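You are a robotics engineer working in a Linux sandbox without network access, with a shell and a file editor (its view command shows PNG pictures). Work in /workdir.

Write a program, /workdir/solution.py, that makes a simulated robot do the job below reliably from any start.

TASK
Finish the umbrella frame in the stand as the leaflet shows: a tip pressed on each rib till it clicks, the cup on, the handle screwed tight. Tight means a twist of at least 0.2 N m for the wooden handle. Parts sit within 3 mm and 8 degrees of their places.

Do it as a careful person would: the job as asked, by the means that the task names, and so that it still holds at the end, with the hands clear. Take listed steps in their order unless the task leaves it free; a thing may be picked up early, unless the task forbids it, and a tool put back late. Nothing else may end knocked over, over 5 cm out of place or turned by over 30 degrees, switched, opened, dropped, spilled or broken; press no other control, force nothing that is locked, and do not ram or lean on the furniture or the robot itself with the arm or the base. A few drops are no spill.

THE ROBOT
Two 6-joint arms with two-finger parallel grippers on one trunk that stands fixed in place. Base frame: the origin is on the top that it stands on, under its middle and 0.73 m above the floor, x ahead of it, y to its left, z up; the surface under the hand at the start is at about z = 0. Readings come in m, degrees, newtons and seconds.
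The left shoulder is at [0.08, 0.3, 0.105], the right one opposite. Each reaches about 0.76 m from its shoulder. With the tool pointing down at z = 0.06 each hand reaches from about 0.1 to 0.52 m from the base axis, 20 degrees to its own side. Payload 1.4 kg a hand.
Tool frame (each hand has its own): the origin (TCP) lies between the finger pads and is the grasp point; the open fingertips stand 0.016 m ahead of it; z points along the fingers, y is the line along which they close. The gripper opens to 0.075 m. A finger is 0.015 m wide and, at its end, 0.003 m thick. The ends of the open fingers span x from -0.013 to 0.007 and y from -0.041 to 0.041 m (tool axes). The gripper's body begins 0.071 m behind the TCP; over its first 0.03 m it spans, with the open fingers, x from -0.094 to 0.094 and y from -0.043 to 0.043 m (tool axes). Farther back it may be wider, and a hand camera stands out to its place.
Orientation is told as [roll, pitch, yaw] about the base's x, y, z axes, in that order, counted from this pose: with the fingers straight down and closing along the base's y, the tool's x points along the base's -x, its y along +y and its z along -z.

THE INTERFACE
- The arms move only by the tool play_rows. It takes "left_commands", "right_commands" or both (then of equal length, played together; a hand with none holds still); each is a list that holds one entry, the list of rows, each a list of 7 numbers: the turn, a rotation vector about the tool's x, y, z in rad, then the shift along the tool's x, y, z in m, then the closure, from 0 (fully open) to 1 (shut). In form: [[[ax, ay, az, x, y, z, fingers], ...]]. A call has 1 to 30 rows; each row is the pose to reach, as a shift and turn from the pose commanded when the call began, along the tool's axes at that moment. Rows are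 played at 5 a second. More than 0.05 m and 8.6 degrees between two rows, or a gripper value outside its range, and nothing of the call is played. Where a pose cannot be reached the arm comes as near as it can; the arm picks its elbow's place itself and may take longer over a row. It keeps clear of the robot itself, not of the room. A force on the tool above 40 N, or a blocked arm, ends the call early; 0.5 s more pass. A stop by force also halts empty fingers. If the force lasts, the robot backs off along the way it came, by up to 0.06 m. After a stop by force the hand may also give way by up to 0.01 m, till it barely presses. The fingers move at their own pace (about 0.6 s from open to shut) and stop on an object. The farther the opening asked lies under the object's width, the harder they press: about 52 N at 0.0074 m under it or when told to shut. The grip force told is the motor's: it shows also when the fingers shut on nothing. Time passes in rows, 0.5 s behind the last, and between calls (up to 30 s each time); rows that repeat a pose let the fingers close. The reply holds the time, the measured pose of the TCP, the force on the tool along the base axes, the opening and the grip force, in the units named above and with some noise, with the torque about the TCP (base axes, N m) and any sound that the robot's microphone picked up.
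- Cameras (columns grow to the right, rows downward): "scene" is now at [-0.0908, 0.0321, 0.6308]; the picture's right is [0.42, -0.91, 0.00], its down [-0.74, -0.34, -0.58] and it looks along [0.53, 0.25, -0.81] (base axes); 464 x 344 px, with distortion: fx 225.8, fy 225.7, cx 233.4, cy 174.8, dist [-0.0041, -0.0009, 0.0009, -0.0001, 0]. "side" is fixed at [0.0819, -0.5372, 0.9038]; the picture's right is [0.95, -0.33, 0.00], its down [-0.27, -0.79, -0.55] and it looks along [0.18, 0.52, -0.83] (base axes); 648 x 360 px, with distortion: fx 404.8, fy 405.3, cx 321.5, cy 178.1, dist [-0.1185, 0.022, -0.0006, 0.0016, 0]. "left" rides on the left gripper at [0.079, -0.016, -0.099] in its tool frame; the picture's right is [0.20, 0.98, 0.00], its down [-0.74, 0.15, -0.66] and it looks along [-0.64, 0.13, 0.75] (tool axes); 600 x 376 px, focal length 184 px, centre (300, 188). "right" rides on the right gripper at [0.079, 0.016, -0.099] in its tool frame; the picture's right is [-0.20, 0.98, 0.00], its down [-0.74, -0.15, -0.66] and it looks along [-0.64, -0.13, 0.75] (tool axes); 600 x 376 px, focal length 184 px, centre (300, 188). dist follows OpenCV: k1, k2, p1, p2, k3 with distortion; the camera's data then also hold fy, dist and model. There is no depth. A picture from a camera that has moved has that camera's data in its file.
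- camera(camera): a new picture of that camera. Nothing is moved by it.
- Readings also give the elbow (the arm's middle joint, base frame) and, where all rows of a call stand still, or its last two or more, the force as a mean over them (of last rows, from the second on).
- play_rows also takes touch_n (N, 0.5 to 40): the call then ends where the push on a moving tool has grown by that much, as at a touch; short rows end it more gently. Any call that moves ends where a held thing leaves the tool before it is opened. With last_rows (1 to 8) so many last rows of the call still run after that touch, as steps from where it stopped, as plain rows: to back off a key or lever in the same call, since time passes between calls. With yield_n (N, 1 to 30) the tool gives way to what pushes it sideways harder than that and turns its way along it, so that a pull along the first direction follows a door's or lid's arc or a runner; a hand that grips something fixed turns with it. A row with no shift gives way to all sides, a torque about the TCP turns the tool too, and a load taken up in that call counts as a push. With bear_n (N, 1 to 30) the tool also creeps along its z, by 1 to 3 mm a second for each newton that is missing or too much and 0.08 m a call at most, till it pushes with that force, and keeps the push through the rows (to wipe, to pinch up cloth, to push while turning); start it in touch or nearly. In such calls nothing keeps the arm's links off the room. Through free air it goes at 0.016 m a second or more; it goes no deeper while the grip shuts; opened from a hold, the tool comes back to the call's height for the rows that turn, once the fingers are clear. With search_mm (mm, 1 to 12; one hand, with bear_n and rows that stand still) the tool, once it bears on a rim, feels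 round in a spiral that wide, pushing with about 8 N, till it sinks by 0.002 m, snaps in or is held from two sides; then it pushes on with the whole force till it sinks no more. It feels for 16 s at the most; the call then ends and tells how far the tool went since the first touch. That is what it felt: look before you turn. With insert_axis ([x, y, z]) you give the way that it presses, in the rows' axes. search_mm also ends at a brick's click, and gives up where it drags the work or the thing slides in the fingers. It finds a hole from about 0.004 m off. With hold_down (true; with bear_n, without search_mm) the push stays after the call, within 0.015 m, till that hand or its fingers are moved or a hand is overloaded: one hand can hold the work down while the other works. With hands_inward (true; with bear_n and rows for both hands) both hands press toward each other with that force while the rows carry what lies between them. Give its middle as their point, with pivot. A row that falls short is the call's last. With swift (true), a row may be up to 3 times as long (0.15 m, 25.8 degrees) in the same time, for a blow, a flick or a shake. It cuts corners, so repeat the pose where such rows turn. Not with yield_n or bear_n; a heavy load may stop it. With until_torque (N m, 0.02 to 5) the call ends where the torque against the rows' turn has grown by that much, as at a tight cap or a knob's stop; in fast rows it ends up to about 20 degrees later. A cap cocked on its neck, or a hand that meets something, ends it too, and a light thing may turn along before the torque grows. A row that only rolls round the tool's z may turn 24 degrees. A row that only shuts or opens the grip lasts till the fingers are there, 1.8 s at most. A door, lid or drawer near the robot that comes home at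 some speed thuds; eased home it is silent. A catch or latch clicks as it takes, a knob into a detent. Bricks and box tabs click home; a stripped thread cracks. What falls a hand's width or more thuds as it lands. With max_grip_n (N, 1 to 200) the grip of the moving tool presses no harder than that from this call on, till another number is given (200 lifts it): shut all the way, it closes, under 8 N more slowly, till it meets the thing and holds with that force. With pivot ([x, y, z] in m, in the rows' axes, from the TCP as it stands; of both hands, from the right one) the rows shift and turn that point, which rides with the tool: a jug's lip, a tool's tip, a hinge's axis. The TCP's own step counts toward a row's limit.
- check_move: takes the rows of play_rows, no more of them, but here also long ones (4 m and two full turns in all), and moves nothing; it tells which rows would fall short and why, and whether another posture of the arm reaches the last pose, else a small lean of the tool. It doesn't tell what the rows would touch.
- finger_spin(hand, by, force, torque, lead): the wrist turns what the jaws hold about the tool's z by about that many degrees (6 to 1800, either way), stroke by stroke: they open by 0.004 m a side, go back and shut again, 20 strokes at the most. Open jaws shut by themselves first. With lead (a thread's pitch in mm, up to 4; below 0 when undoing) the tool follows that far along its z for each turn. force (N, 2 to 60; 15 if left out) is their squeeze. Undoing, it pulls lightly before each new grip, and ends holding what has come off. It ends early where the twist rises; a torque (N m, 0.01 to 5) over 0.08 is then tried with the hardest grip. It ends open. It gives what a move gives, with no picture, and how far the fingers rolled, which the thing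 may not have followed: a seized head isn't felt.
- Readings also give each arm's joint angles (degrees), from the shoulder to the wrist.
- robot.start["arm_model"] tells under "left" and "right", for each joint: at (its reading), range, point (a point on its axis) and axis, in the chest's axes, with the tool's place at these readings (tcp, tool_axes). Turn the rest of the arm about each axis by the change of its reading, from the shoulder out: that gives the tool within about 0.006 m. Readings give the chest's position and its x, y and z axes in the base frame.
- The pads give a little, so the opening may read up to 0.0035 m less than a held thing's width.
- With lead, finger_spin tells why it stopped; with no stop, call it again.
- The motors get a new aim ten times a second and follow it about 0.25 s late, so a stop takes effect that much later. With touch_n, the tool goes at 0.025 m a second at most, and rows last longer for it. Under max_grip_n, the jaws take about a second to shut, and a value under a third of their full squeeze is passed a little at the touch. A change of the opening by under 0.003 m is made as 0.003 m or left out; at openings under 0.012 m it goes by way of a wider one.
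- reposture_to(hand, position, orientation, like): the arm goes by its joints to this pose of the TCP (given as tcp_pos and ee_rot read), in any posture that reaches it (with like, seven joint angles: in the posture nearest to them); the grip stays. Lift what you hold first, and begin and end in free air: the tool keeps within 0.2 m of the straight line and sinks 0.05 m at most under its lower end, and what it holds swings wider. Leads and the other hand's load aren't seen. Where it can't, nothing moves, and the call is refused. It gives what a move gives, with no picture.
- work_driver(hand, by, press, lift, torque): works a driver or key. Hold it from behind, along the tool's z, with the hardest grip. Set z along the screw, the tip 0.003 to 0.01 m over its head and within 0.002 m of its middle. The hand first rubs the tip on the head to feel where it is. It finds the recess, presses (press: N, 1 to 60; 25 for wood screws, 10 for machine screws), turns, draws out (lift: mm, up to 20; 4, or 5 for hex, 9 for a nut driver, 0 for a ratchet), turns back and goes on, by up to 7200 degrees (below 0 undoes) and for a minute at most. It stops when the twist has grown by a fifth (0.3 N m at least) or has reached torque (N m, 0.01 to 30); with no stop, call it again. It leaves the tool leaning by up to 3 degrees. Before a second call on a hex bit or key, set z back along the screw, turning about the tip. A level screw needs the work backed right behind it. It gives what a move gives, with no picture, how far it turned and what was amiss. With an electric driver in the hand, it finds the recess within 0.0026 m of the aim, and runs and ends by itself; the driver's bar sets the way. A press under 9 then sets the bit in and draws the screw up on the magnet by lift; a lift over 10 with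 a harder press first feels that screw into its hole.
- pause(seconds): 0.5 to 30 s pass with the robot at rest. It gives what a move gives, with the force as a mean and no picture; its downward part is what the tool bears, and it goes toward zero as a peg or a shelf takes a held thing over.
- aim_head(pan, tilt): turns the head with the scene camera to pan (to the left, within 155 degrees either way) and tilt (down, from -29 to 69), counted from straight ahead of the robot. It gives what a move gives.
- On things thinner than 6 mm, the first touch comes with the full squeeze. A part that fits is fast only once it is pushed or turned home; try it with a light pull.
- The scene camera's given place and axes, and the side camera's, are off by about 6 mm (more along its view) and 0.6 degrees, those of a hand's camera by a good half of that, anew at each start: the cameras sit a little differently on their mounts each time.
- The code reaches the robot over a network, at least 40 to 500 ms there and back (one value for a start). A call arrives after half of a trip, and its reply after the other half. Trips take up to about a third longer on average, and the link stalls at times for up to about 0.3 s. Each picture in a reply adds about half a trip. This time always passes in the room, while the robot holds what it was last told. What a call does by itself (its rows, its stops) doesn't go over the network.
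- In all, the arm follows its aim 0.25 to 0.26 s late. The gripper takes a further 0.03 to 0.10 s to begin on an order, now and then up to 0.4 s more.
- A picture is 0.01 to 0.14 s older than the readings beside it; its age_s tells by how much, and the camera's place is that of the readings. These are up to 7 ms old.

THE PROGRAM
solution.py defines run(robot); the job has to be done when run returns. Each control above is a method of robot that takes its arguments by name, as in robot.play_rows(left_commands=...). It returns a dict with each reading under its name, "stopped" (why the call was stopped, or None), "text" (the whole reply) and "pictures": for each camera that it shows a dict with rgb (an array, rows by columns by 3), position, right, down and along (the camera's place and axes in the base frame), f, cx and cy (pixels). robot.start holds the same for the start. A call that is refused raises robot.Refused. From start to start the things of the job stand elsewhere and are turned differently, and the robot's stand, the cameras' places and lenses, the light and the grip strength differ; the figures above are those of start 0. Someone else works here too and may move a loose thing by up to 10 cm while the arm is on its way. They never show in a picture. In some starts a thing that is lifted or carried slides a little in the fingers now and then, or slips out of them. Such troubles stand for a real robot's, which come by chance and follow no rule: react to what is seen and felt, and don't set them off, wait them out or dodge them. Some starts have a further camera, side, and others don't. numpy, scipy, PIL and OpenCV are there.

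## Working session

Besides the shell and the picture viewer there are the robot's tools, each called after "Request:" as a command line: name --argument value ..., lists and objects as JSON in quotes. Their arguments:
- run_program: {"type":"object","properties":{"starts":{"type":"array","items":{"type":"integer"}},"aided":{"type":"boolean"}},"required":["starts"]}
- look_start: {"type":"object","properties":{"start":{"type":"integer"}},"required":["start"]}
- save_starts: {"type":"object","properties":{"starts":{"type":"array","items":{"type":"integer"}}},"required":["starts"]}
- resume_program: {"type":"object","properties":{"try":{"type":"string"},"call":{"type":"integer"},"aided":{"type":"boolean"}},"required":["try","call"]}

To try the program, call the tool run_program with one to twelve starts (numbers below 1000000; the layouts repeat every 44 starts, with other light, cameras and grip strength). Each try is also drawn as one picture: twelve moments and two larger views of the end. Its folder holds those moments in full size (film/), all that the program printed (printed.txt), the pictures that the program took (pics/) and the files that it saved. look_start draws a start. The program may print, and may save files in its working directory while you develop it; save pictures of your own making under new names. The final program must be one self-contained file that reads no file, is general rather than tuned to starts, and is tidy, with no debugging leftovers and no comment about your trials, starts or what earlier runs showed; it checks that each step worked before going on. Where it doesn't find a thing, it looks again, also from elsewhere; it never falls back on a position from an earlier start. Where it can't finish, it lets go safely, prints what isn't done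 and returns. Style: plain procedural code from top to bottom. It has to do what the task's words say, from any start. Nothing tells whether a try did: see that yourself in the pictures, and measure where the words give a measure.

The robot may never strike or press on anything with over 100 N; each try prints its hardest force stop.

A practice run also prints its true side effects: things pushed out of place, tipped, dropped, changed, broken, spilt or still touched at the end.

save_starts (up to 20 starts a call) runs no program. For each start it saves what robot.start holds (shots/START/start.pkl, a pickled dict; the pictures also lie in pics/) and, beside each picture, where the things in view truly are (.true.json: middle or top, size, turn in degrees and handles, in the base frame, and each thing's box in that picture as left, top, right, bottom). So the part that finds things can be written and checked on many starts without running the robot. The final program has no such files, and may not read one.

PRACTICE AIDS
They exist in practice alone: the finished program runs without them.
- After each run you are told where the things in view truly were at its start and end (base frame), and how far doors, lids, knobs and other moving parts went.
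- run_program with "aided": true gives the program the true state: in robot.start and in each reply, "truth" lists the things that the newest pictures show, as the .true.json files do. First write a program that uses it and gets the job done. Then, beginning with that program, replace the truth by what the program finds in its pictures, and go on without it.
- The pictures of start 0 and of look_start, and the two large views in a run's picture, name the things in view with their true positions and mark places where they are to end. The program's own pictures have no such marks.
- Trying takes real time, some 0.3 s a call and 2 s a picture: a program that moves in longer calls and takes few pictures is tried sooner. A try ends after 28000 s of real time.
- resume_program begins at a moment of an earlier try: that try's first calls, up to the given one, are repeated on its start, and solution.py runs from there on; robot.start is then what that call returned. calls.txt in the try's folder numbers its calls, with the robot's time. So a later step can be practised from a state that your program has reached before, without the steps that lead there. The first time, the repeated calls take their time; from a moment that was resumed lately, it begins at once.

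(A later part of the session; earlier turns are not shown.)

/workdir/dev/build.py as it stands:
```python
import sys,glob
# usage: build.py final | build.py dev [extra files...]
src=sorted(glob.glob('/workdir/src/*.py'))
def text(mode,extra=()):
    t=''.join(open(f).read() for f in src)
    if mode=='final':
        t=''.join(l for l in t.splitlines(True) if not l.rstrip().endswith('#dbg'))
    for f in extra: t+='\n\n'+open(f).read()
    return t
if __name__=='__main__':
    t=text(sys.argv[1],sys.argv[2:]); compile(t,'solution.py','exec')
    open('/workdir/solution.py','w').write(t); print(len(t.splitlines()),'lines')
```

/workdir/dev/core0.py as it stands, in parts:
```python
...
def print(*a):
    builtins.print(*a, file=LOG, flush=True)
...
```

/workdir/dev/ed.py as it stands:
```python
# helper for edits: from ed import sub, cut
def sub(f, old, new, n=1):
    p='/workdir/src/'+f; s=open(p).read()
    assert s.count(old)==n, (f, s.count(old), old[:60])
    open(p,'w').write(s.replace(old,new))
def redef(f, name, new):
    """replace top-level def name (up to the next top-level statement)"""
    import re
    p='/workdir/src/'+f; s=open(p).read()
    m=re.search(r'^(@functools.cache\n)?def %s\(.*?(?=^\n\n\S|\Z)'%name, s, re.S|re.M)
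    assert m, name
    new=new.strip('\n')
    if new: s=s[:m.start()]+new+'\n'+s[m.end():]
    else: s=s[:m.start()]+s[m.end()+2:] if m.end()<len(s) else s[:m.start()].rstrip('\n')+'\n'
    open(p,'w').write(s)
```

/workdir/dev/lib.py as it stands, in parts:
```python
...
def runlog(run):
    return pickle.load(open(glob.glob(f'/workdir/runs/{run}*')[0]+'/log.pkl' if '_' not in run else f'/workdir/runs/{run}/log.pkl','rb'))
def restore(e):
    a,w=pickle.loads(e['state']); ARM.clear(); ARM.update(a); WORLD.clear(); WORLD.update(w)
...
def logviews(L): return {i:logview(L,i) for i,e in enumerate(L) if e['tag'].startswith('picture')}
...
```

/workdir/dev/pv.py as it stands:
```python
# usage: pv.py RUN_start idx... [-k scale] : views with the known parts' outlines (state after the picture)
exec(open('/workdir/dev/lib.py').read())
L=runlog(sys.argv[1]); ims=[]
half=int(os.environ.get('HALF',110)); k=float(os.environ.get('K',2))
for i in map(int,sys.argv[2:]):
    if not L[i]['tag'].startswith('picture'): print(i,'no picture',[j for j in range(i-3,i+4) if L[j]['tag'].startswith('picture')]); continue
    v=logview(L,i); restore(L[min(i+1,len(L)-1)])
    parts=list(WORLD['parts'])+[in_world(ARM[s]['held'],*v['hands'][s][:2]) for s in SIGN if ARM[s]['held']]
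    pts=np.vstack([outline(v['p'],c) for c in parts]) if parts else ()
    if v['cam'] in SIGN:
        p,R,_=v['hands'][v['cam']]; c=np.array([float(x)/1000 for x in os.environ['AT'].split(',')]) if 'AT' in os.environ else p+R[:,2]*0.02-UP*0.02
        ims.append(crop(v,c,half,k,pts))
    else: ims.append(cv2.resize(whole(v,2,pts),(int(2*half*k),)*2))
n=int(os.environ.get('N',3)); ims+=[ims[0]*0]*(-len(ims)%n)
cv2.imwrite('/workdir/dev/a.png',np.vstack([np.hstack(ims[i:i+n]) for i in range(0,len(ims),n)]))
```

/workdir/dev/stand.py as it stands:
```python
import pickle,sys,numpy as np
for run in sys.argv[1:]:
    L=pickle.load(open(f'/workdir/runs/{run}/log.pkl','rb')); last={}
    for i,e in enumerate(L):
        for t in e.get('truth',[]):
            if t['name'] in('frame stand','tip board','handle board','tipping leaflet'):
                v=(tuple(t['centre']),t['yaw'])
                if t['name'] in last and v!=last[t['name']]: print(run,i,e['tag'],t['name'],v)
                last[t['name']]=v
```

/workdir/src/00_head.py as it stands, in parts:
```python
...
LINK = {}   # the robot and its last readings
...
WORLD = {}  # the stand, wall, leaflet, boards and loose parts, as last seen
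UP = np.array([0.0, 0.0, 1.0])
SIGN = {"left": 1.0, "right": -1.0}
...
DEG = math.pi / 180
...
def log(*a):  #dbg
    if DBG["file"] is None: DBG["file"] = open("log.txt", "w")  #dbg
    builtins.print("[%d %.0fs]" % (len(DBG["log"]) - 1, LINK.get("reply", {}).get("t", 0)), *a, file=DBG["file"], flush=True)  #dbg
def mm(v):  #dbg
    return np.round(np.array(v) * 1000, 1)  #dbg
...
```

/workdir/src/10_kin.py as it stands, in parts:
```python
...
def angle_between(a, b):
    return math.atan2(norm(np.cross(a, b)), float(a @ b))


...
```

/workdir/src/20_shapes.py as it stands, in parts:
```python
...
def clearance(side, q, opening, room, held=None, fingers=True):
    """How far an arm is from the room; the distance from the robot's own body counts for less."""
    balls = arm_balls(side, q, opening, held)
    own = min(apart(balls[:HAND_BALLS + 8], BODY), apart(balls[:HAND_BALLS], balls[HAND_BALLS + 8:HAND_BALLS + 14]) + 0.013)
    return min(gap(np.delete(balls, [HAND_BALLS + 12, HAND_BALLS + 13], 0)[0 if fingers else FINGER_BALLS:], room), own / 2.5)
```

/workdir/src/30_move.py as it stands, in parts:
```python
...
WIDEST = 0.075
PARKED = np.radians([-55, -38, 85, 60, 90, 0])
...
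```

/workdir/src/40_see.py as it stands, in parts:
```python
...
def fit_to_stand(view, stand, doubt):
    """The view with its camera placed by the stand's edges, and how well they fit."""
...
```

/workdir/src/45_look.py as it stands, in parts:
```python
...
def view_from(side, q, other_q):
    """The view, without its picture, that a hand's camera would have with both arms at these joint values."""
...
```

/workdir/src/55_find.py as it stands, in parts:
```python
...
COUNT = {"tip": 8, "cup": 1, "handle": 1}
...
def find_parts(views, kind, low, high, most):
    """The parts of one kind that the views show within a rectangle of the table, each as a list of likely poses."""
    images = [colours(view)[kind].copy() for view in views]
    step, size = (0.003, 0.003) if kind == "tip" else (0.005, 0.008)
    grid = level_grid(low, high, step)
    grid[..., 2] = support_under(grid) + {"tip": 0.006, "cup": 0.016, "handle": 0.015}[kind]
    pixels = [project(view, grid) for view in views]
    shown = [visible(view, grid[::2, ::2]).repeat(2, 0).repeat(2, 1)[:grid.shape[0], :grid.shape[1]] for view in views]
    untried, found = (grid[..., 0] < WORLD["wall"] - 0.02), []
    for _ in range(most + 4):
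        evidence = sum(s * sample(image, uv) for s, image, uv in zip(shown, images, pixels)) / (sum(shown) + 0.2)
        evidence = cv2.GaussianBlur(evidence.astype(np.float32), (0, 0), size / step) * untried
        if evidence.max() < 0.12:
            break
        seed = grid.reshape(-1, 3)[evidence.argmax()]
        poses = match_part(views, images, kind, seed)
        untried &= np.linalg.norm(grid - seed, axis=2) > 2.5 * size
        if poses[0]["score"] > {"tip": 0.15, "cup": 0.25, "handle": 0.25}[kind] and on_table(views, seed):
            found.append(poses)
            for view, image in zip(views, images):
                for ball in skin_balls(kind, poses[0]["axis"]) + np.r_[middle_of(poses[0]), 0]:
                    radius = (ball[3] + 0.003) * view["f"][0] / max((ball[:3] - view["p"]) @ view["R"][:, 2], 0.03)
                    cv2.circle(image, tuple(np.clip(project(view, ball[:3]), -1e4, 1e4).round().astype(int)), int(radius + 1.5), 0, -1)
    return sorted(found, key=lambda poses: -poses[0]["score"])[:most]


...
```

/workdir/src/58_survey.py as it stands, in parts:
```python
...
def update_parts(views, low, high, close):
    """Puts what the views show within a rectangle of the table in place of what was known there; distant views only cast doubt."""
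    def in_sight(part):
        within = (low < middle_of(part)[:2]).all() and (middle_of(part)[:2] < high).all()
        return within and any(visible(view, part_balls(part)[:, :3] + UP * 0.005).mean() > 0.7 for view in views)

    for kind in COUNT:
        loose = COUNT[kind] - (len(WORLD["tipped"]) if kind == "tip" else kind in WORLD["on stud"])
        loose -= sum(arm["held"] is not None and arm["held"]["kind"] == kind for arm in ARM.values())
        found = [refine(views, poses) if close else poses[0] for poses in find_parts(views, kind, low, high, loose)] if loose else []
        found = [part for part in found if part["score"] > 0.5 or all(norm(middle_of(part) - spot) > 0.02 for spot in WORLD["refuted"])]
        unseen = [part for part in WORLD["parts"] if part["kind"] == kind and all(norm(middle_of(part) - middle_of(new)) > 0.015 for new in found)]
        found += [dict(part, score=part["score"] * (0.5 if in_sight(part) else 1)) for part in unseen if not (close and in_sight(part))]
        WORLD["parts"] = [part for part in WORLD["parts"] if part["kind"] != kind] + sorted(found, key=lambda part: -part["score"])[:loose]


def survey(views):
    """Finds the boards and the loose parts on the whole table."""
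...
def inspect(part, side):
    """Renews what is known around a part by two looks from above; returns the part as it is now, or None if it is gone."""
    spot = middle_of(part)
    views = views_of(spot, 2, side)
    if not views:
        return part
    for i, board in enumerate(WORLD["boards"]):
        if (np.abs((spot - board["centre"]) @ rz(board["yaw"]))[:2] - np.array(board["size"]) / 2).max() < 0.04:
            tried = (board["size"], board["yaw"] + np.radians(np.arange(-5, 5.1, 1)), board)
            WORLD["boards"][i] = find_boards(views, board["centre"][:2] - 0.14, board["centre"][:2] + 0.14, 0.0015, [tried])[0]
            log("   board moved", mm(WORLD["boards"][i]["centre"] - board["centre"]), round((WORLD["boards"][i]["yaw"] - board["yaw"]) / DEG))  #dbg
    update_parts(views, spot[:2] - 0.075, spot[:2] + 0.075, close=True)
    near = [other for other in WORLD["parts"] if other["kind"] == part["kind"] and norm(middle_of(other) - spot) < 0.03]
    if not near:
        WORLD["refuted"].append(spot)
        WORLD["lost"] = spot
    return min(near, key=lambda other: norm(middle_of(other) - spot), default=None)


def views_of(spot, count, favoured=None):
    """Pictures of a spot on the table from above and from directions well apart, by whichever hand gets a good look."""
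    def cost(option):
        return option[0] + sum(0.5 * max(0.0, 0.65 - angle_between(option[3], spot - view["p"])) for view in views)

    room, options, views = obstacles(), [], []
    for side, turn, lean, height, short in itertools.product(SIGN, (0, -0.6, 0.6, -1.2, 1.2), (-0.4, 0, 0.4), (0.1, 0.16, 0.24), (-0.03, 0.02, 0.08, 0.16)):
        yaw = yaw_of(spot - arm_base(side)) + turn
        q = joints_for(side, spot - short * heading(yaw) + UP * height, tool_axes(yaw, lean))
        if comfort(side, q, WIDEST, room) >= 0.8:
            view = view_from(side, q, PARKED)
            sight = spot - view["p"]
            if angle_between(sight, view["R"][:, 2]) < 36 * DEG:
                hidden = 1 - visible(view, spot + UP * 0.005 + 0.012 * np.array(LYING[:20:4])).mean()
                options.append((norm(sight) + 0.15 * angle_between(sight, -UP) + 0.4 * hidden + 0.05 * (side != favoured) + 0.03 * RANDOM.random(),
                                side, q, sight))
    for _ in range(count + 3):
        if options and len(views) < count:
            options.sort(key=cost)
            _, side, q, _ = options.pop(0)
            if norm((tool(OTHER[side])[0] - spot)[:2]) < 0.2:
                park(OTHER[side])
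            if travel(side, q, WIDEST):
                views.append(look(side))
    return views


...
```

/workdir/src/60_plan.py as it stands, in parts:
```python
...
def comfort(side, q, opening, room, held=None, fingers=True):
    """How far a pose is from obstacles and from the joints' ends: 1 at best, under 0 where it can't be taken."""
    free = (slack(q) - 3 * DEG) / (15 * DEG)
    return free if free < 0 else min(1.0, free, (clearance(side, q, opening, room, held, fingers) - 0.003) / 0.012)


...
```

View /workdir/dev/a.png

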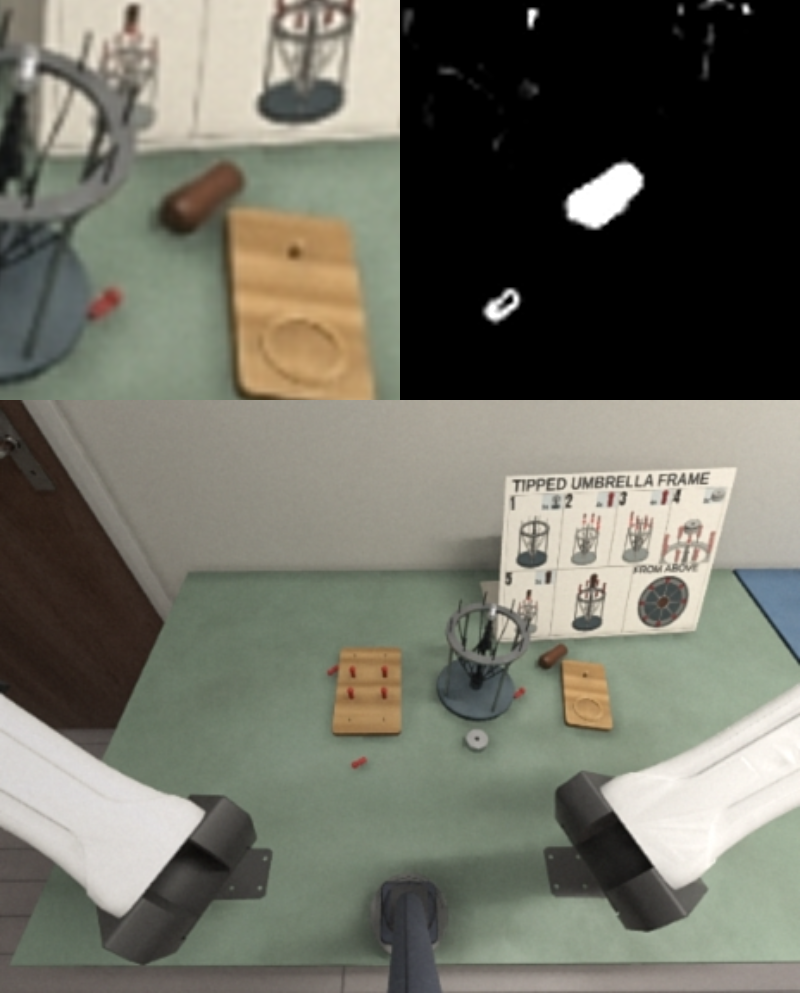

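```bash
cd /workdir; cat > /tmp/e.py <<'E'
import sys; sys.path.insert(0,'/workdir/dev')
from ed import sub, redef
sub('55_find.py','''        evidence = cv2.GaussianBlur(evidence.astype(np.float32), (0, 0), size / step) * untried
''','''        evidence = cv2.morphologyEx(evidence.astype(np.float32), cv2.MORPH_TOPHAT, np.ones((11, 11), np.uint8))
        evidence = cv2.GaussianBlur(evidence, (0, 0), size / step) * untried
''')
sub('55_find.py','for _ in range(most + 4):','for _ in range(most + 6):')
sub('58_survey.py','''itertools.product(SIGN, (0, -0.6, 0.6, -1.2, 1.2), (-0.4, 0, 0.4), (0.1, 0.16, 0.24), (-0.03, 0.02, 0.08, 0.16)):''',
'''itertools.product(SIGN, (0, -0.4, 0.4, -0.8, 0.8, -1.2, 1.2), (-0.4, -0.1, 0.2, 0.5),
                                                             (0.07, 0.12, 0.17, 0.24), (-0.03, 0.02, 0.08, 0.16)):''')
sub('58_survey.py','comfort(side, q, WIDEST, room) >= 0.8:','comfort(side, q, WIDEST, room) > 0.4 and clearance(side, q, WIDEST, room) > 0.016:')
sub('58_survey.py','''    if not views:
        return part
    for i, board in enumerate(WORLD["boards"]):''','''    if not views:
        WORLD["parts"] = [other for other in WORLD["parts"] if other is not part]
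    for i, board in enumerate(WORLD["boards"] if views else ()):''')
sub('58_survey.py','''    for kind in COUNT:
        loose =''','''    for kind in COUNT if views else ():
        loose =''')
E
python3 /tmp/e.py; cat > /tmp/t.py <<'E'
exec(open('/workdir/dev/lib.py').read())
L=runlog('033_start3'); V=logviews(L[:43])
restore(L[44]); LINK['reply']=L[41]
v=V[42]; v=fit_to_stand(v,WORLD['stand'],(0.007,0.011))[0]; WORLD['parts']=[]; t0=time.time()
survey([v]); print(time.time()-t0)
def travel(side,q,o): LAST[:]=[view_from(side,q,PARKED)]; return True
def look(side): print('  ',side,mm(LAST[0]['p']-c), round(angle_between(LAST[0]['p']-c,UP)/DEG)); return LAST[0]
def park(s): pass
LAST=[]
for c in ([0.34,0.194,0.013],[0.556,-0.096,0.005],[0.376,-0.211,0.005],[0.108,0.273,0.005],[0.063,0.043,0.005],[0.65,0.1,0.005],[0.47,-0.13,0.005]):
    c=np.array(c); t0=time.time(); v=views_of(c,2,'right'); print(c,len(v)>1 and angle_between(v[0]['p']-c,v[1]['p']-c)/DEG, time.time()-t0)
E
python3 /tmp/t.py | cut -c1-120
```

```text
board [388.  71.   0.] 0 0.62
board [ 376. -334.    0.] -10 0.62
  part tip [235.  80.   5.] yaw 126 tilt 87 score 0.55 fit 0.00 err None
  part tip [365. 101.  26.] yaw 0 tilt 0 score 0.52 fit 0.00 err None
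  part tip [429. 141.  12.] yaw 72 tilt 145 score 0.49 fit 0.00 err None
  part tip [ 379. -212.    5.] yaw 126 tilt 87 score 0.48 fit 0.00 err None
  part tip [366.  40.  26.] yaw 0 tilt 0 score 0.47 fit 0.00 err None
  part tip [416. 100.  26.] yaw 0 tilt 0 score 0.43 fit 0.00 err None
  part tip [417.  40.  26.] yaw 0 tilt 0 score 0.43 fit 0.00 err None
  part cup [ 275. -120.    8.] yaw 0 tilt 0 score 0.60 fit 0.00 err None
  part handle [ 462. -290.   15.] yaw 126 tilt 87 score 0.67 fit 0.00 err None
6.237526178359985
   left [-29.2  27.6 171.7] 13
   left [-43.5 -72.  116.1] 36
[0.34  0.194 0.013] 40.52139884102704 0.26752519607543945
   right [-114.8   63.   118.3] 48
   right [-111.6 -246.6  168.3] 58
[ 0.556 -0.096  0.005] 72.19002996302387 0.03813433647155762
   right [ -28.4 -169.2  198.8] 41
   right [-168.   -34.8  248.8] 35
[ 0.376 -0.211  0.005] 40.746722165375466 0.12017941474914551
   right [  47.8 -184.7  168.3] 49
   right [ -27.9 -188.7  118.3] 58
[0.108 0.273 0.005] 20.664933997677892 0.05065035820007324
   right [ 127.  -142.4  168.3] 49
   left [112.2 133.9 147.4] 50
[0.063 0.043 0.005] 69.89286083857763 0.1772761344909668
   left [-187.5   46.8  116.1] 59
   left [-214.3  169.3  116.1] 67
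[0.65  0.1   0.005] 22.999126734696233 0.03056621551513672
   right [-180.5  -61.8  288.3] 33
   right [-110.9 -246.9  168.3] 58
[ 0.47  -0.13   0.005] 40.483504139164296 0.06192421913146973
```

```bash
cd /workdir; python3 dev/build.py dev
```

```text
2055 lines
```

Request:
run_program --starts '[3,30,2,32]' --aided true

```text
start 3: the program ran to its end; ended at 1031 s after 742 calls; force stops 0; side effects: none; picture: runs/034_start3/film.png
truly, at the start (base frame, m): silver tip cup middle [0.272, -0.12, 0.008], turned -99.0 degrees; red rib tip middle [0.433, 0.142, 0.005], turned -36.0 degrees; red rib tip middle [0.233, 0.08, 0.005], turned -54.0 degrees; red rib tip middle [0.362, 0.1, 0.026], turned -90.0 degrees; red rib tip middle [0.362, 0.04, 0.026], turned -90.0 degrees; red rib tip middle [0.412, 0.1, 0.026], turned -90.0 degrees; red rib tip middle [0.412, 0.04, 0.026], turned -90.0 degrees; red rib tip middle [0.376, -0.211, 0.005], turned 130.0 degrees; red rib tip middle [0.556, -0.096, 0.005], turned 157.0 degrees; wooden handle middle [0.456, -0.288, 0.015], turned -50.0 degrees; handle board middle [0.372, -0.333, 0.012], turned -100.0 degrees; frame stand middle [0.387, -0.13, 0.105], turned -90.0 degrees; tipping leaflet middle [0.616, -0.39, 0.133], turned -86.0 degrees; tip board middle [0.387, 0.07, 0.01], turned -90.0 degrees
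truly, at the end (base frame, m): silver tip cup middle [0.272, -0.12, 0.008], turned -99.0 degrees; red rib tip middle [0.21, -0.142, 0.005], turned 67.0 degrees; red rib tip middle [0.42, -0.16, 0.186], turned -37.0 degrees; red rib tip middle [0.395, -0.122, 0.186], turned -82.0 degrees; red rib tip middle [0.487, -0.06, 0.186], turned -86.0 degrees; red rib tip middle [0.404, -0.077, 0.186], turned -28.0 degrees; red rib tip middle [0.442, -0.051, 0.186], turned 74.0 degrees; red rib tip middle [0.376, -0.211, 0.005], turned 130.0 degrees; red rib tip middle [0.556, -0.096, 0.005], turned 157.0 degrees; wooden handle middle [0.456, -0.288, 0.015], turned -50.0 degrees
Not done: 3 of the tips, the cup and the handle.

start 30: the program ran to its end; ended at 1202 s after 640 calls; force stops 0; side effects: none; picture: runs/034_start30/film.png
truly, at the start (base frame, m): silver tip cup middle [0.211, 0.147, 0.008], turned 17.0 degrees; red rib tip middle [0.176, 0.12, 0.005], turned -25.0 degrees; red rib tip middle [0.57, 0.185, 0.005], turned -56.0 degrees; red rib tip middle [0.312, 0.3, 0.026], turned -90.0 degrees; red rib tip middle [0.312, 0.24, 0.026], turned -90.0 degrees; red rib tip middle [0.362, 0.3, 0.026], turned -90.0 degrees; red rib tip middle [0.362, 0.24, 0.026], turned -90.0 degrees; red rib tip middle [0.231, 0.269, 0.005], turned 169.0 degrees; red rib tip middle [0.433, 0.132, 0.005], turned -104.0 degrees; wooden handle middle [0.417, -0.091, 0.015], turned 31.0 degrees; tip board middle [0.337, 0.27, 0.01], turned -90.0 degrees; tipping leaflet middle [0.572, -0.19, 0.133], turned -90.0 degrees; handle board middle [0.31, -0.128, 0.012], turned -108.0 degrees; frame stand middle [0.337, 0.07, 0.105], turned -90.0 degrees
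truly, at the end (base frame, m): silver tip cup middle [0.337, 0.07, 0.186], turned -19.0 degrees; red rib tip middle [0.295, 0.112, 0.186], turned -129.0 degrees; red rib tip middle [0.295, 0.028, 0.186], turned -160.0 degrees; red rib tip middle [0.337, 0.13, 0.186], turned -81.0 degrees; red rib tip middle [0.379, 0.028, 0.186], turned -126.0 degrees; red rib tip middle [0.397, 0.07, 0.186], turned -126.0 degrees; red rib tip middle [0.379, 0.112, 0.186], turned -114.0 degrees; red rib tip middle [0.277, 0.07, 0.186], turned -111.0 degrees; red rib tip middle [0.337, 0.01, 0.186], turned 144.0 degrees; wooden handle middle [0.337, 0.07, 0.225], turned 136.0 degrees
Handle tightened; the twist read 0.47 N m.
The frame is finished.

start 2: the program ran to its end; ended at 1164 s after 703 calls; force stops 0; side effects: none; picture: runs/034_start2/film.png
truly, at the start (base frame, m): silver tip cup middle [0.25, 0.073, 0.008], turned -88.0 degrees; red rib tip middle [0.473, 0.235, 0.012], turned 90.0 degrees; red rib tip middle [0.522, 0.004, 0.005], turned 172.0 degrees; red rib tip middle [0.362, 0.2, 0.026], turned -90.0 degrees; red rib tip middle [0.362, 0.14, 0.026], turned -90.0 degrees; red rib tip middle [0.412, 0.2, 0.026], turned -90.0 degrees; red rib tip middle [0.412, 0.14, 0.026], turned -90.0 degrees; red rib tip middle [0.411, 0.114, 0.017], turned 150.0 degrees; red rib tip middle [0.214, 0.128, 0.005], turned 175.0 degrees; wooden handle middle [0.466, -0.227, 0.024], turned -49.0 degrees; handle board middle [0.383, -0.218, 0.012], turned -101.0 degrees; tip board middle [0.387, 0.17, 0.01], turned -90.0 degrees; tipping leaflet middle [0.618, -0.314, 0.133], turned -89.0 degrees; frame stand middle [0.387, -0.03, 0.105], turned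 -90.0 degrees
truly, at the end (base frame, m): silver tip cup middle [0.387, -0.03, 0.186], turned -136.0 degrees; red rib tip middle [0.387, -0.09, 0.186], turned -132.0 degrees; red rib tip middle [0.345, 0.013, 0.186], turned -138.0 degrees; red rib tip middle [0.43, 0.012, 0.186], turned -126.0 degrees; red rib tip middle [0.387, 0.03, 0.186], turned -36.0 degrees; red rib tip middle [0.327, -0.03, 0.186], turned -138.0 degrees; red rib tip middle [0.344, -0.072, 0.186], turned 178.0 degrees; red rib tip middle [0.447, -0.03, 0.186], turned -115.0 degrees; wooden handle middle [0.387, -0.03, 0.225], turned -138.0 degrees
Handle tightened; the twist read 0.50 N m.
The frame is finished.

start 32: the program ran to its end; ended at 1352 s after 823 calls; force stops 1, the hardest at 40 N; side effects: none; picture: runs/034_start32/film.png
truly, at the start (base frame, m): silver tip cup middle [0.317, -0.243, 0.015], turned -12.0 degrees; red rib tip middle [0.178, -0.066, 0.005], turned 115.0 degrees; red rib tip middle [0.224, -0.073, 0.005], turned 130.0 degrees; red rib tip middle [0.362, 0.2, 0.026], turned -90.0 degrees; red rib tip middle [0.362, 0.14, 0.026], turned -90.0 degrees; red rib tip middle [0.412, 0.2, 0.026], turned -90.0 degrees; red rib tip middle [0.412, 0.14, 0.026], turned -90.0 degrees; red rib tip middle [0.241, -0.018, 0.005], turned 103.0 degrees; red rib tip middle [0.063, 0.043, 0.005], turned 159.0 degrees; wooden handle middle [0.265, 0.008, 0.015], turned -10.0 degrees; handle board middle [0.39, -0.204, 0.012], turned -95.0 degrees; tip board middle [0.387, 0.17, 0.01], turned -90.0 degrees; tipping leaflet middle [0.628, -0.27, 0.133], turned -91.0 degrees; frame stand middle [0.387, -0.03, 0.105], turned -90.0 degrees
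truly, at the end (base frame, m): silver tip cup middle [0.385, -0.031, 0.186], turned 112.0 degrees; red rib tip middle [0.426, -0.075, 0.186], turned -155.0 degrees; red rib tip middle [0.388, 0.029, 0.186], turned 117.0 degrees; red rib tip middle [0.326, -0.029, 0.186], turned -140.0 degrees; red rib tip middle [0.383, -0.091, 0.186], turned -87.0 degrees; red rib tip middle [0.342, -0.072, 0.186], turned -140.0 degrees; red rib tip middle [0.345, 0.013, 0.186], turned -35.0 degrees; red rib tip middle [0.429, 0.01, 0.186], turned 100.0 degrees; red rib tip middle [0.445, -0.033, 0.186], turned 69.0 degrees; wooden handle middle [0.385, -0.031, 0.225], turned -163.0 degrees
Handle tightened; the twist read 0.49 N m.
The frame is finished.
```

```bash
cd /workdir; python3 dev/stand.py 034_start3 034_start32 034_start30 034_start2 | grep -v "tip board" | head -n 30; W=130 P="PICK|===|LOST|SEARCH|SET DOWN|NOT CAUGHT|NO WAY|NUDGE|Trace|Error|CHECK|REFUSED|STOP|hover" dev/sm 034 3 150 520
```

```text
034_start3 310 move frame stand ((0.453, -0.11, 0.105), -34.0)
034_start32 812 move frame stand ((0.386, -0.031, 0.105), -92.0)
034_start32 814 move frame stand ((0.385, -0.031, 0.105), -92.0)
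[154 245s] hover right 4 0.79 yaw 60 lean 91 [ 6. -36. 148. -22. 39. 4.]
[187 296s] === MOUNTED tip 4
[195 311s] PICK tip [412. 38. 25.] yaw 121 tilt 0 s0.77 f0.35 err [-1.5 -1.6 -0.7] 0 right m1.01 d1.01 skew 0 lean 40 open 31.6 ba
[209 342s] hover right 1 1.09 yaw 36 lean 40 [29. 14. 67. 62. 88. -4.]
[233 372s] === MOUNTED tip 1
[241 388s] PICK tip [363. 43. 26.] yaw 28 tilt 0 s0.73 f0.39 err [-0.3 2.6 -0.5] 0 right m1.01 d1.01 skew 0 lean 40 open 31.6 back
[251 402s] hover right 0 1.2 yaw 24 lean 40 [24. 12. 70. 60. 93. 1.]
[289 450s] CHECK 20 right hand row 9, 10, 11 (row 9: joint 4 at its end; short by 0.013 m and 3.0 degrees; another posture of the 
[293 461s] STOP None ['right hand out of reach, approached as far as the arm can: row 11 (row 11: joint 4 at its end; short by 0.0
[297 465s] STOP None ['right hand out of reach, approached as far as the arm can: row 1 (row 1: joint 4 at its end; short by 0.02 
[299 465s] === MOUNTED tip 0
[305 476s] PICK tip [433. 141. 5.] yaw 137 tilt 86 s0.78 f0.32 err [-2.2 -0.8 0. ] 85 right m0.27 d0.27 skew 0 lean 72 open 19.6 b
[321 508s] hover right 7 0.85 yaw 24 lean 71 [ 17. -21. 121. 11. 85. -1.]
[346 532s] hover right 7 0.85 yaw 24 lean 71 [ 17. -21. 121. 11. 85. -1.]
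[369 547s] SET DOWN right 1.19 [ 227.7 -178.7 18.7]
[381 568s] PICK tip [ 241. -182. 5.] yaw 120 tilt 86 s0.80 f0.49 err [63.9 22.6 0.1] 85 right m1.03 d1.03 skew 0 lean 72 open 31.6
[392 584s] hover right 7 0.85 yaw 24 lean 72 [ 17. -21. 121. 10. 85. -1.]
[415 606s] hover right 7 0.85 yaw 24 lean 72 [ 17. -21. 121. 10. 85. -1.]
[438 624s] SET DOWN right 1.18 [ 194.5 -209.8 16.7]
[444 641s] NO WAY right [ 1.1904 4.7756 119.3844 75.6786 79.1908 38.3051]
[453 663s] PICK tip [ 208. -221. 5.] yaw 140 tilt 86 s0.73 f0.38 err [61.2 19.9 0.1] 85 right m1.10 d1.10 skew 0 lean 82 open 31.6
[465 681s] hover right 7 0.84 yaw 24 lean 81 [ 15. -25. 133. -8. 84. 3.]
[490 706s] hover right 7 0.84 yaw 24 lean 81 [ 15. -25. 133. -8. 84. 3.]
[513 721s] SET DOWN right 1.18 [ 206.7 -232. 16.6]
```

```bash
cd /workdir; W=200 P="." dev/sm 034 3 251 312 | grep -v -E "refine|settle"| sed -e 's/ s0.* err / err /'; python3 - <<'E'
import pickle,numpy as np
L=pickle.load(open('/workdir/runs/034_start3/log.pkl','rb'))
for i in range(296,314):
    e=L[i]; print(i,e['tag'],e.get('t'),e.get('right_tcp_pos'),e.get('right_ee_rot'),e.get('right_wrist_force'),e.get('right_joint angles'),e.get('left_joint angles'))
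E
```

```text
[251 402s] hover right 0 1.2 yaw 24 lean 40 [24. 12. 70. 60. 93. 1.]
[254 408s] watch left [0.66, 0.66, 0.66] 12
[257 414s] locate right 0.36 [ 0.2 -0.5 0.8] [0. 0. 0.]
[258 414s] locate left 0.33 [-0.2 -0.6 2.1] [ 0.1 -0.1 -0.1]
[258 414s] held [-3.7 -1.4 16.6] [0.2612 0.074 0.9624] [0.45 0.3 ] in tool [-4.5 -1.2 5.6] 56 | true [2.8 0.6 0.6] 0
[262 421s] locate right 0.38 [ 0.2 0.3 -0. ] [-0. 0.1 0.2]
[263 421s] locate left 0.32 [ 0.2 -0.3 1.4] [ 0.1 -0. 0. ]
[263 421s] held [1.7 0.9 4.7] [-0.4604 -0.1595 0.8732] [0.43 0.22] in tool [ 1.5 0.1 -0.4] 27 | true [-1.5 -1.2 0.5] 16
[266 427s] locate right 0.38 [0.4 0.4 0.5] [ 0. 0.1 -0.1]
[267 427s] locate left 0.32 [ 0.2 -0. 1.1] [0.1 0. 0. ]
[267 427s] held [-0.1 0.1 5.1] [0.0513 0.0188 0.9985] [0.39 0.21] in tool [0.1 0.1 0.3] 30 | true [-1.4 -0.6 1.6] 13
[270 432s] bear 4 0.0 [ 0.7 0.4 183.2] [-3.12, -1.55, -0.34] 0.0098 | true [-1.3 -0.5 0.7] 11
[271 433s] bear 8 0.0 [ 0.2 0.8 182.2] [-2.14, -0.99, 3.71] 0.0098 | true [-1.7 -0. 0.7] 11
[272 433s] locate right 0.35 [ 0.8 -0.5 0.7] [ 0.1 -0.1 -0.4]
[273 433s] locate left 0.33 [ 0. -0. 1.2] [ 0.2 -0. -0. ]
[273 433s] held [ 0.9 0.2 -2.3] [ 0.0019 -0.0131 0.9999] [0.36 0.26] in tool [ 0.4 -1.1 -0.5] 27 | true [-1.1 -1. 1.2] 11
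[275 435s] bear 18 0 [ -3.2 -0.4 179.3] [-0.69, -0.58, 15.17] 0.0098 | true [-4. -1.1 -0.2] 10
[277 436s] locate right 0.36 [ 0.1 -0.7 0.1] [ 0.1 0.1 -0.2]
[278 436s] locate left 0.32 [ 0.2 -0. 1.1] [0.1 0. 0. ]
[278 436s] held [ 0.1 -0.1 -4. ] [ 0.0031 -0.0098 0.9999] [0.36 0.2 ] in tool [ 1.3 -0.9 -0.4] 26 | true [-1.9 -1.3 1.5] 9
[280 442s] bear 20 4 [ -3. -1.3 178.4] [-1.96, -1.11, 17.56] 0.0098 | true [-4.4 -2. -1.1] 9
[282 443s] locate right 0.34 [ 0.4 -1.1 0.1] [ 0.1 0. -0.2]
[283 443s] locate left 0.32 [0.1 0.1 0.9] [0.1 0. 0. ]
[283 443s] held [-0.2 -0.2 -3.9] [ 0.0044 -0.0089 1. ] [0.35 0.23] in tool [ 1.2 -1.4 -0.5] 27 | true [-2.1 -1.4 1.6] 9
[285 449s] bear 24 5 [ -4.7 -1.9 176.1] [-0.39, -0.01, 22.01] 0.0098 | true [-5.8 -3. -2.4] 9
[287 450s] locate right 0.36 [-0.7 1.2 -0.1] [ 0. 0.1 -0. ]
[288 450s] locate left 0.32 [-0.1 -0. 0.8] [0.2 0. 0. ]
[288 450s] held [-0.3 -0.2 -4.1] [ 0.0084 -0.0172 0.9998] [0.35 0.25] in tool [ 1.3 1.1 -0.4] 27 | true [-2.2 -1.5 2.4] 9
[289 450s] CHECK 20 right hand row 9, 10, 11 (row 9: joint 4 at its end; short by 0.013 m and 3.0 degrees; another posture of the arm reaches the last pose)
[293 461s] HEARD snap
[293 461s] STOP None ['right hand out of reach, approached as far as the arm can: row 11 (row 11: joint 4 at its end; short by 0.013 m and 3.0 degrees)']
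[293 461s] bear 29 6 [-11.4 -1.6 163.1] None 0.0099 | true [-10.1 0.7 -8.4] 4
[297 465s] STOP None ['right hand out of reach, approached as far as the arm can: row 1 (row 1: joint 4 at its end; short by 0.02 m and 6.0 degrees)']
[298 465s] locate left 0.0 [0. 0. 0.] [ 0. -0. -0.]
[299 465s] locate right 0.29 [ 5.2 -0.5 1.5] [ 0.4 -0.9 -0.8]
[299 465s] sits right tip 0 [ 0.1 -0.3 0.8] [0.46] | true [ 0.1 -0.2 1.3] 1
[299 465s] === MOUNTED tip 0
[299 465s] PLAN tip [432. 142. 5.] yaw 138 tilt 86 err [-3. 0.2 0.2] 85 right value 0.18
[305 476s] board moved [-3.5 -3.5 0. ] 0
[305 476s] PICK tip [433. 141. 5.] yaw 137 tilt 86 err [-2.2 -0.8 0. ] 85 right m0.27 d0.27 skew 0 lean 72 open 19.6 back False
[311 489s] again tip [433. 146. 7.] yaw 138 tilt 86 err [63.8 23.6 2.1] 85 [0.36] 1.0 moved [-0.1 4.3 2. ]
296 move 464.4 [0.4086, -0.1341, 0.1464] [0.7, -9.2, 22.5] [7.3, 0.9, 14.9] [25.1, 28.1, 0.0, 63.5, 79.2, 89.8, 2.5] [-54.6, -38.6, 0.0, 86.3, 59.3, 91.4, 0.4]
297 move 465.3 [0.4084, -0.1341, 0.1464] [0.7, -9.1, 22.5] [8.0, 0.9, 17.0] [25.1, 28.1, 0.0, 63.6, 79.2, 89.7, 2.6] [-54.6, -38.6, 0.0, 86.3, 59.3, 91.4, 0.4]
298 picture left None None None None None None
299 picture right None None None None None None
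300 check None None None None None None
301 move 472.3 [0.408, -0.1339, 0.1463] [0.9, -9.0, 22.4] [10.0, 1.1, 15.7] [25.0, 28.1, 0.0, 63.6, 79.2, 89.5, 2.6] [22.1, 36.6, 0.0, 66.7, 66.1, 95.0, 18.0]
302 picture left None None None None None None
303 check None None None None None None
304 move 476.1 [0.4079, -0.1338, 0.1463] [1.0, -9.0, 22.4] [8.7, 1.3, 17.2] [25.0, 28.1, 0.0, 63.6, 79.3, 89.4, 2.6] [21.9, 25.8, 0.0, 84.4, 58.6, 64.5, -69.8]
305 picture left None None None None None None
306 move 478.0 [0.4114, -0.1331, 0.1475] [1.0, -10.0, 22.1] [0.5, -0.2, 2.0] [24.9, 28.0, 0.0, 63.4, 78.5, 89.5, 2.8] [21.9, 25.8, 0.0, 84.4, 58.5, 64.3, -70.2]
307 check None None None None None None
308 move 483.2 [0.4118, -0.1334, 0.1477] [0.9, -10.0, 22.1] [0.7, -0.1, -0.8] [24.9, 28.0, 0.0, 63.4, 78.5, 89.6, 2.8] [-56.0, -38.4, 0.0, 85.7, 60.5, 89.8, -0.4]
309 check None None None None None None
310 move 488.8 [0.4114, 0.1422, 0.0547] [-24.6, 16.2, 130.7] [-3.4, -5.8, -0.8] [62.1, 58.9, 0.0, 41.1, 61.3, 112.8, -75.9] [-56.0, -38.4, 0.0, 85.8, 60.5, 89.8, -0.1]
311 picture right None None None None None None
312 move 490.0 [0.4217, 0.1397, 0.0415] [-23.9, 16.8, 129.9] [-3.2, -7.1, -0.8] [61.2, 62.2, 0.0, 37.8, 62.1, 113.1, -76.1] [-56.1, -38.4, 0.0, 85.8, 60.5, 89.8, -0.1]
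313 move 493.1 [0.4255, 0.1425, 0.0281] [-24.3, 16.7, 130.0] [-4.1, -5.3, 2.2] [60.9, 63.1, 0.0, 39.2, 59.3, 113.0, -76.5] [-56.1, -38.4, 0.0, 85.9, 60.5, 89.9, -0.1]
```

```bash
cd /workdir; HALF=36 K=6 N=4 AT=450,-130,205 python3 dev/pv.py 034_start3 257 258 262 263 266 267 277 278
```

```text
(no output)
```

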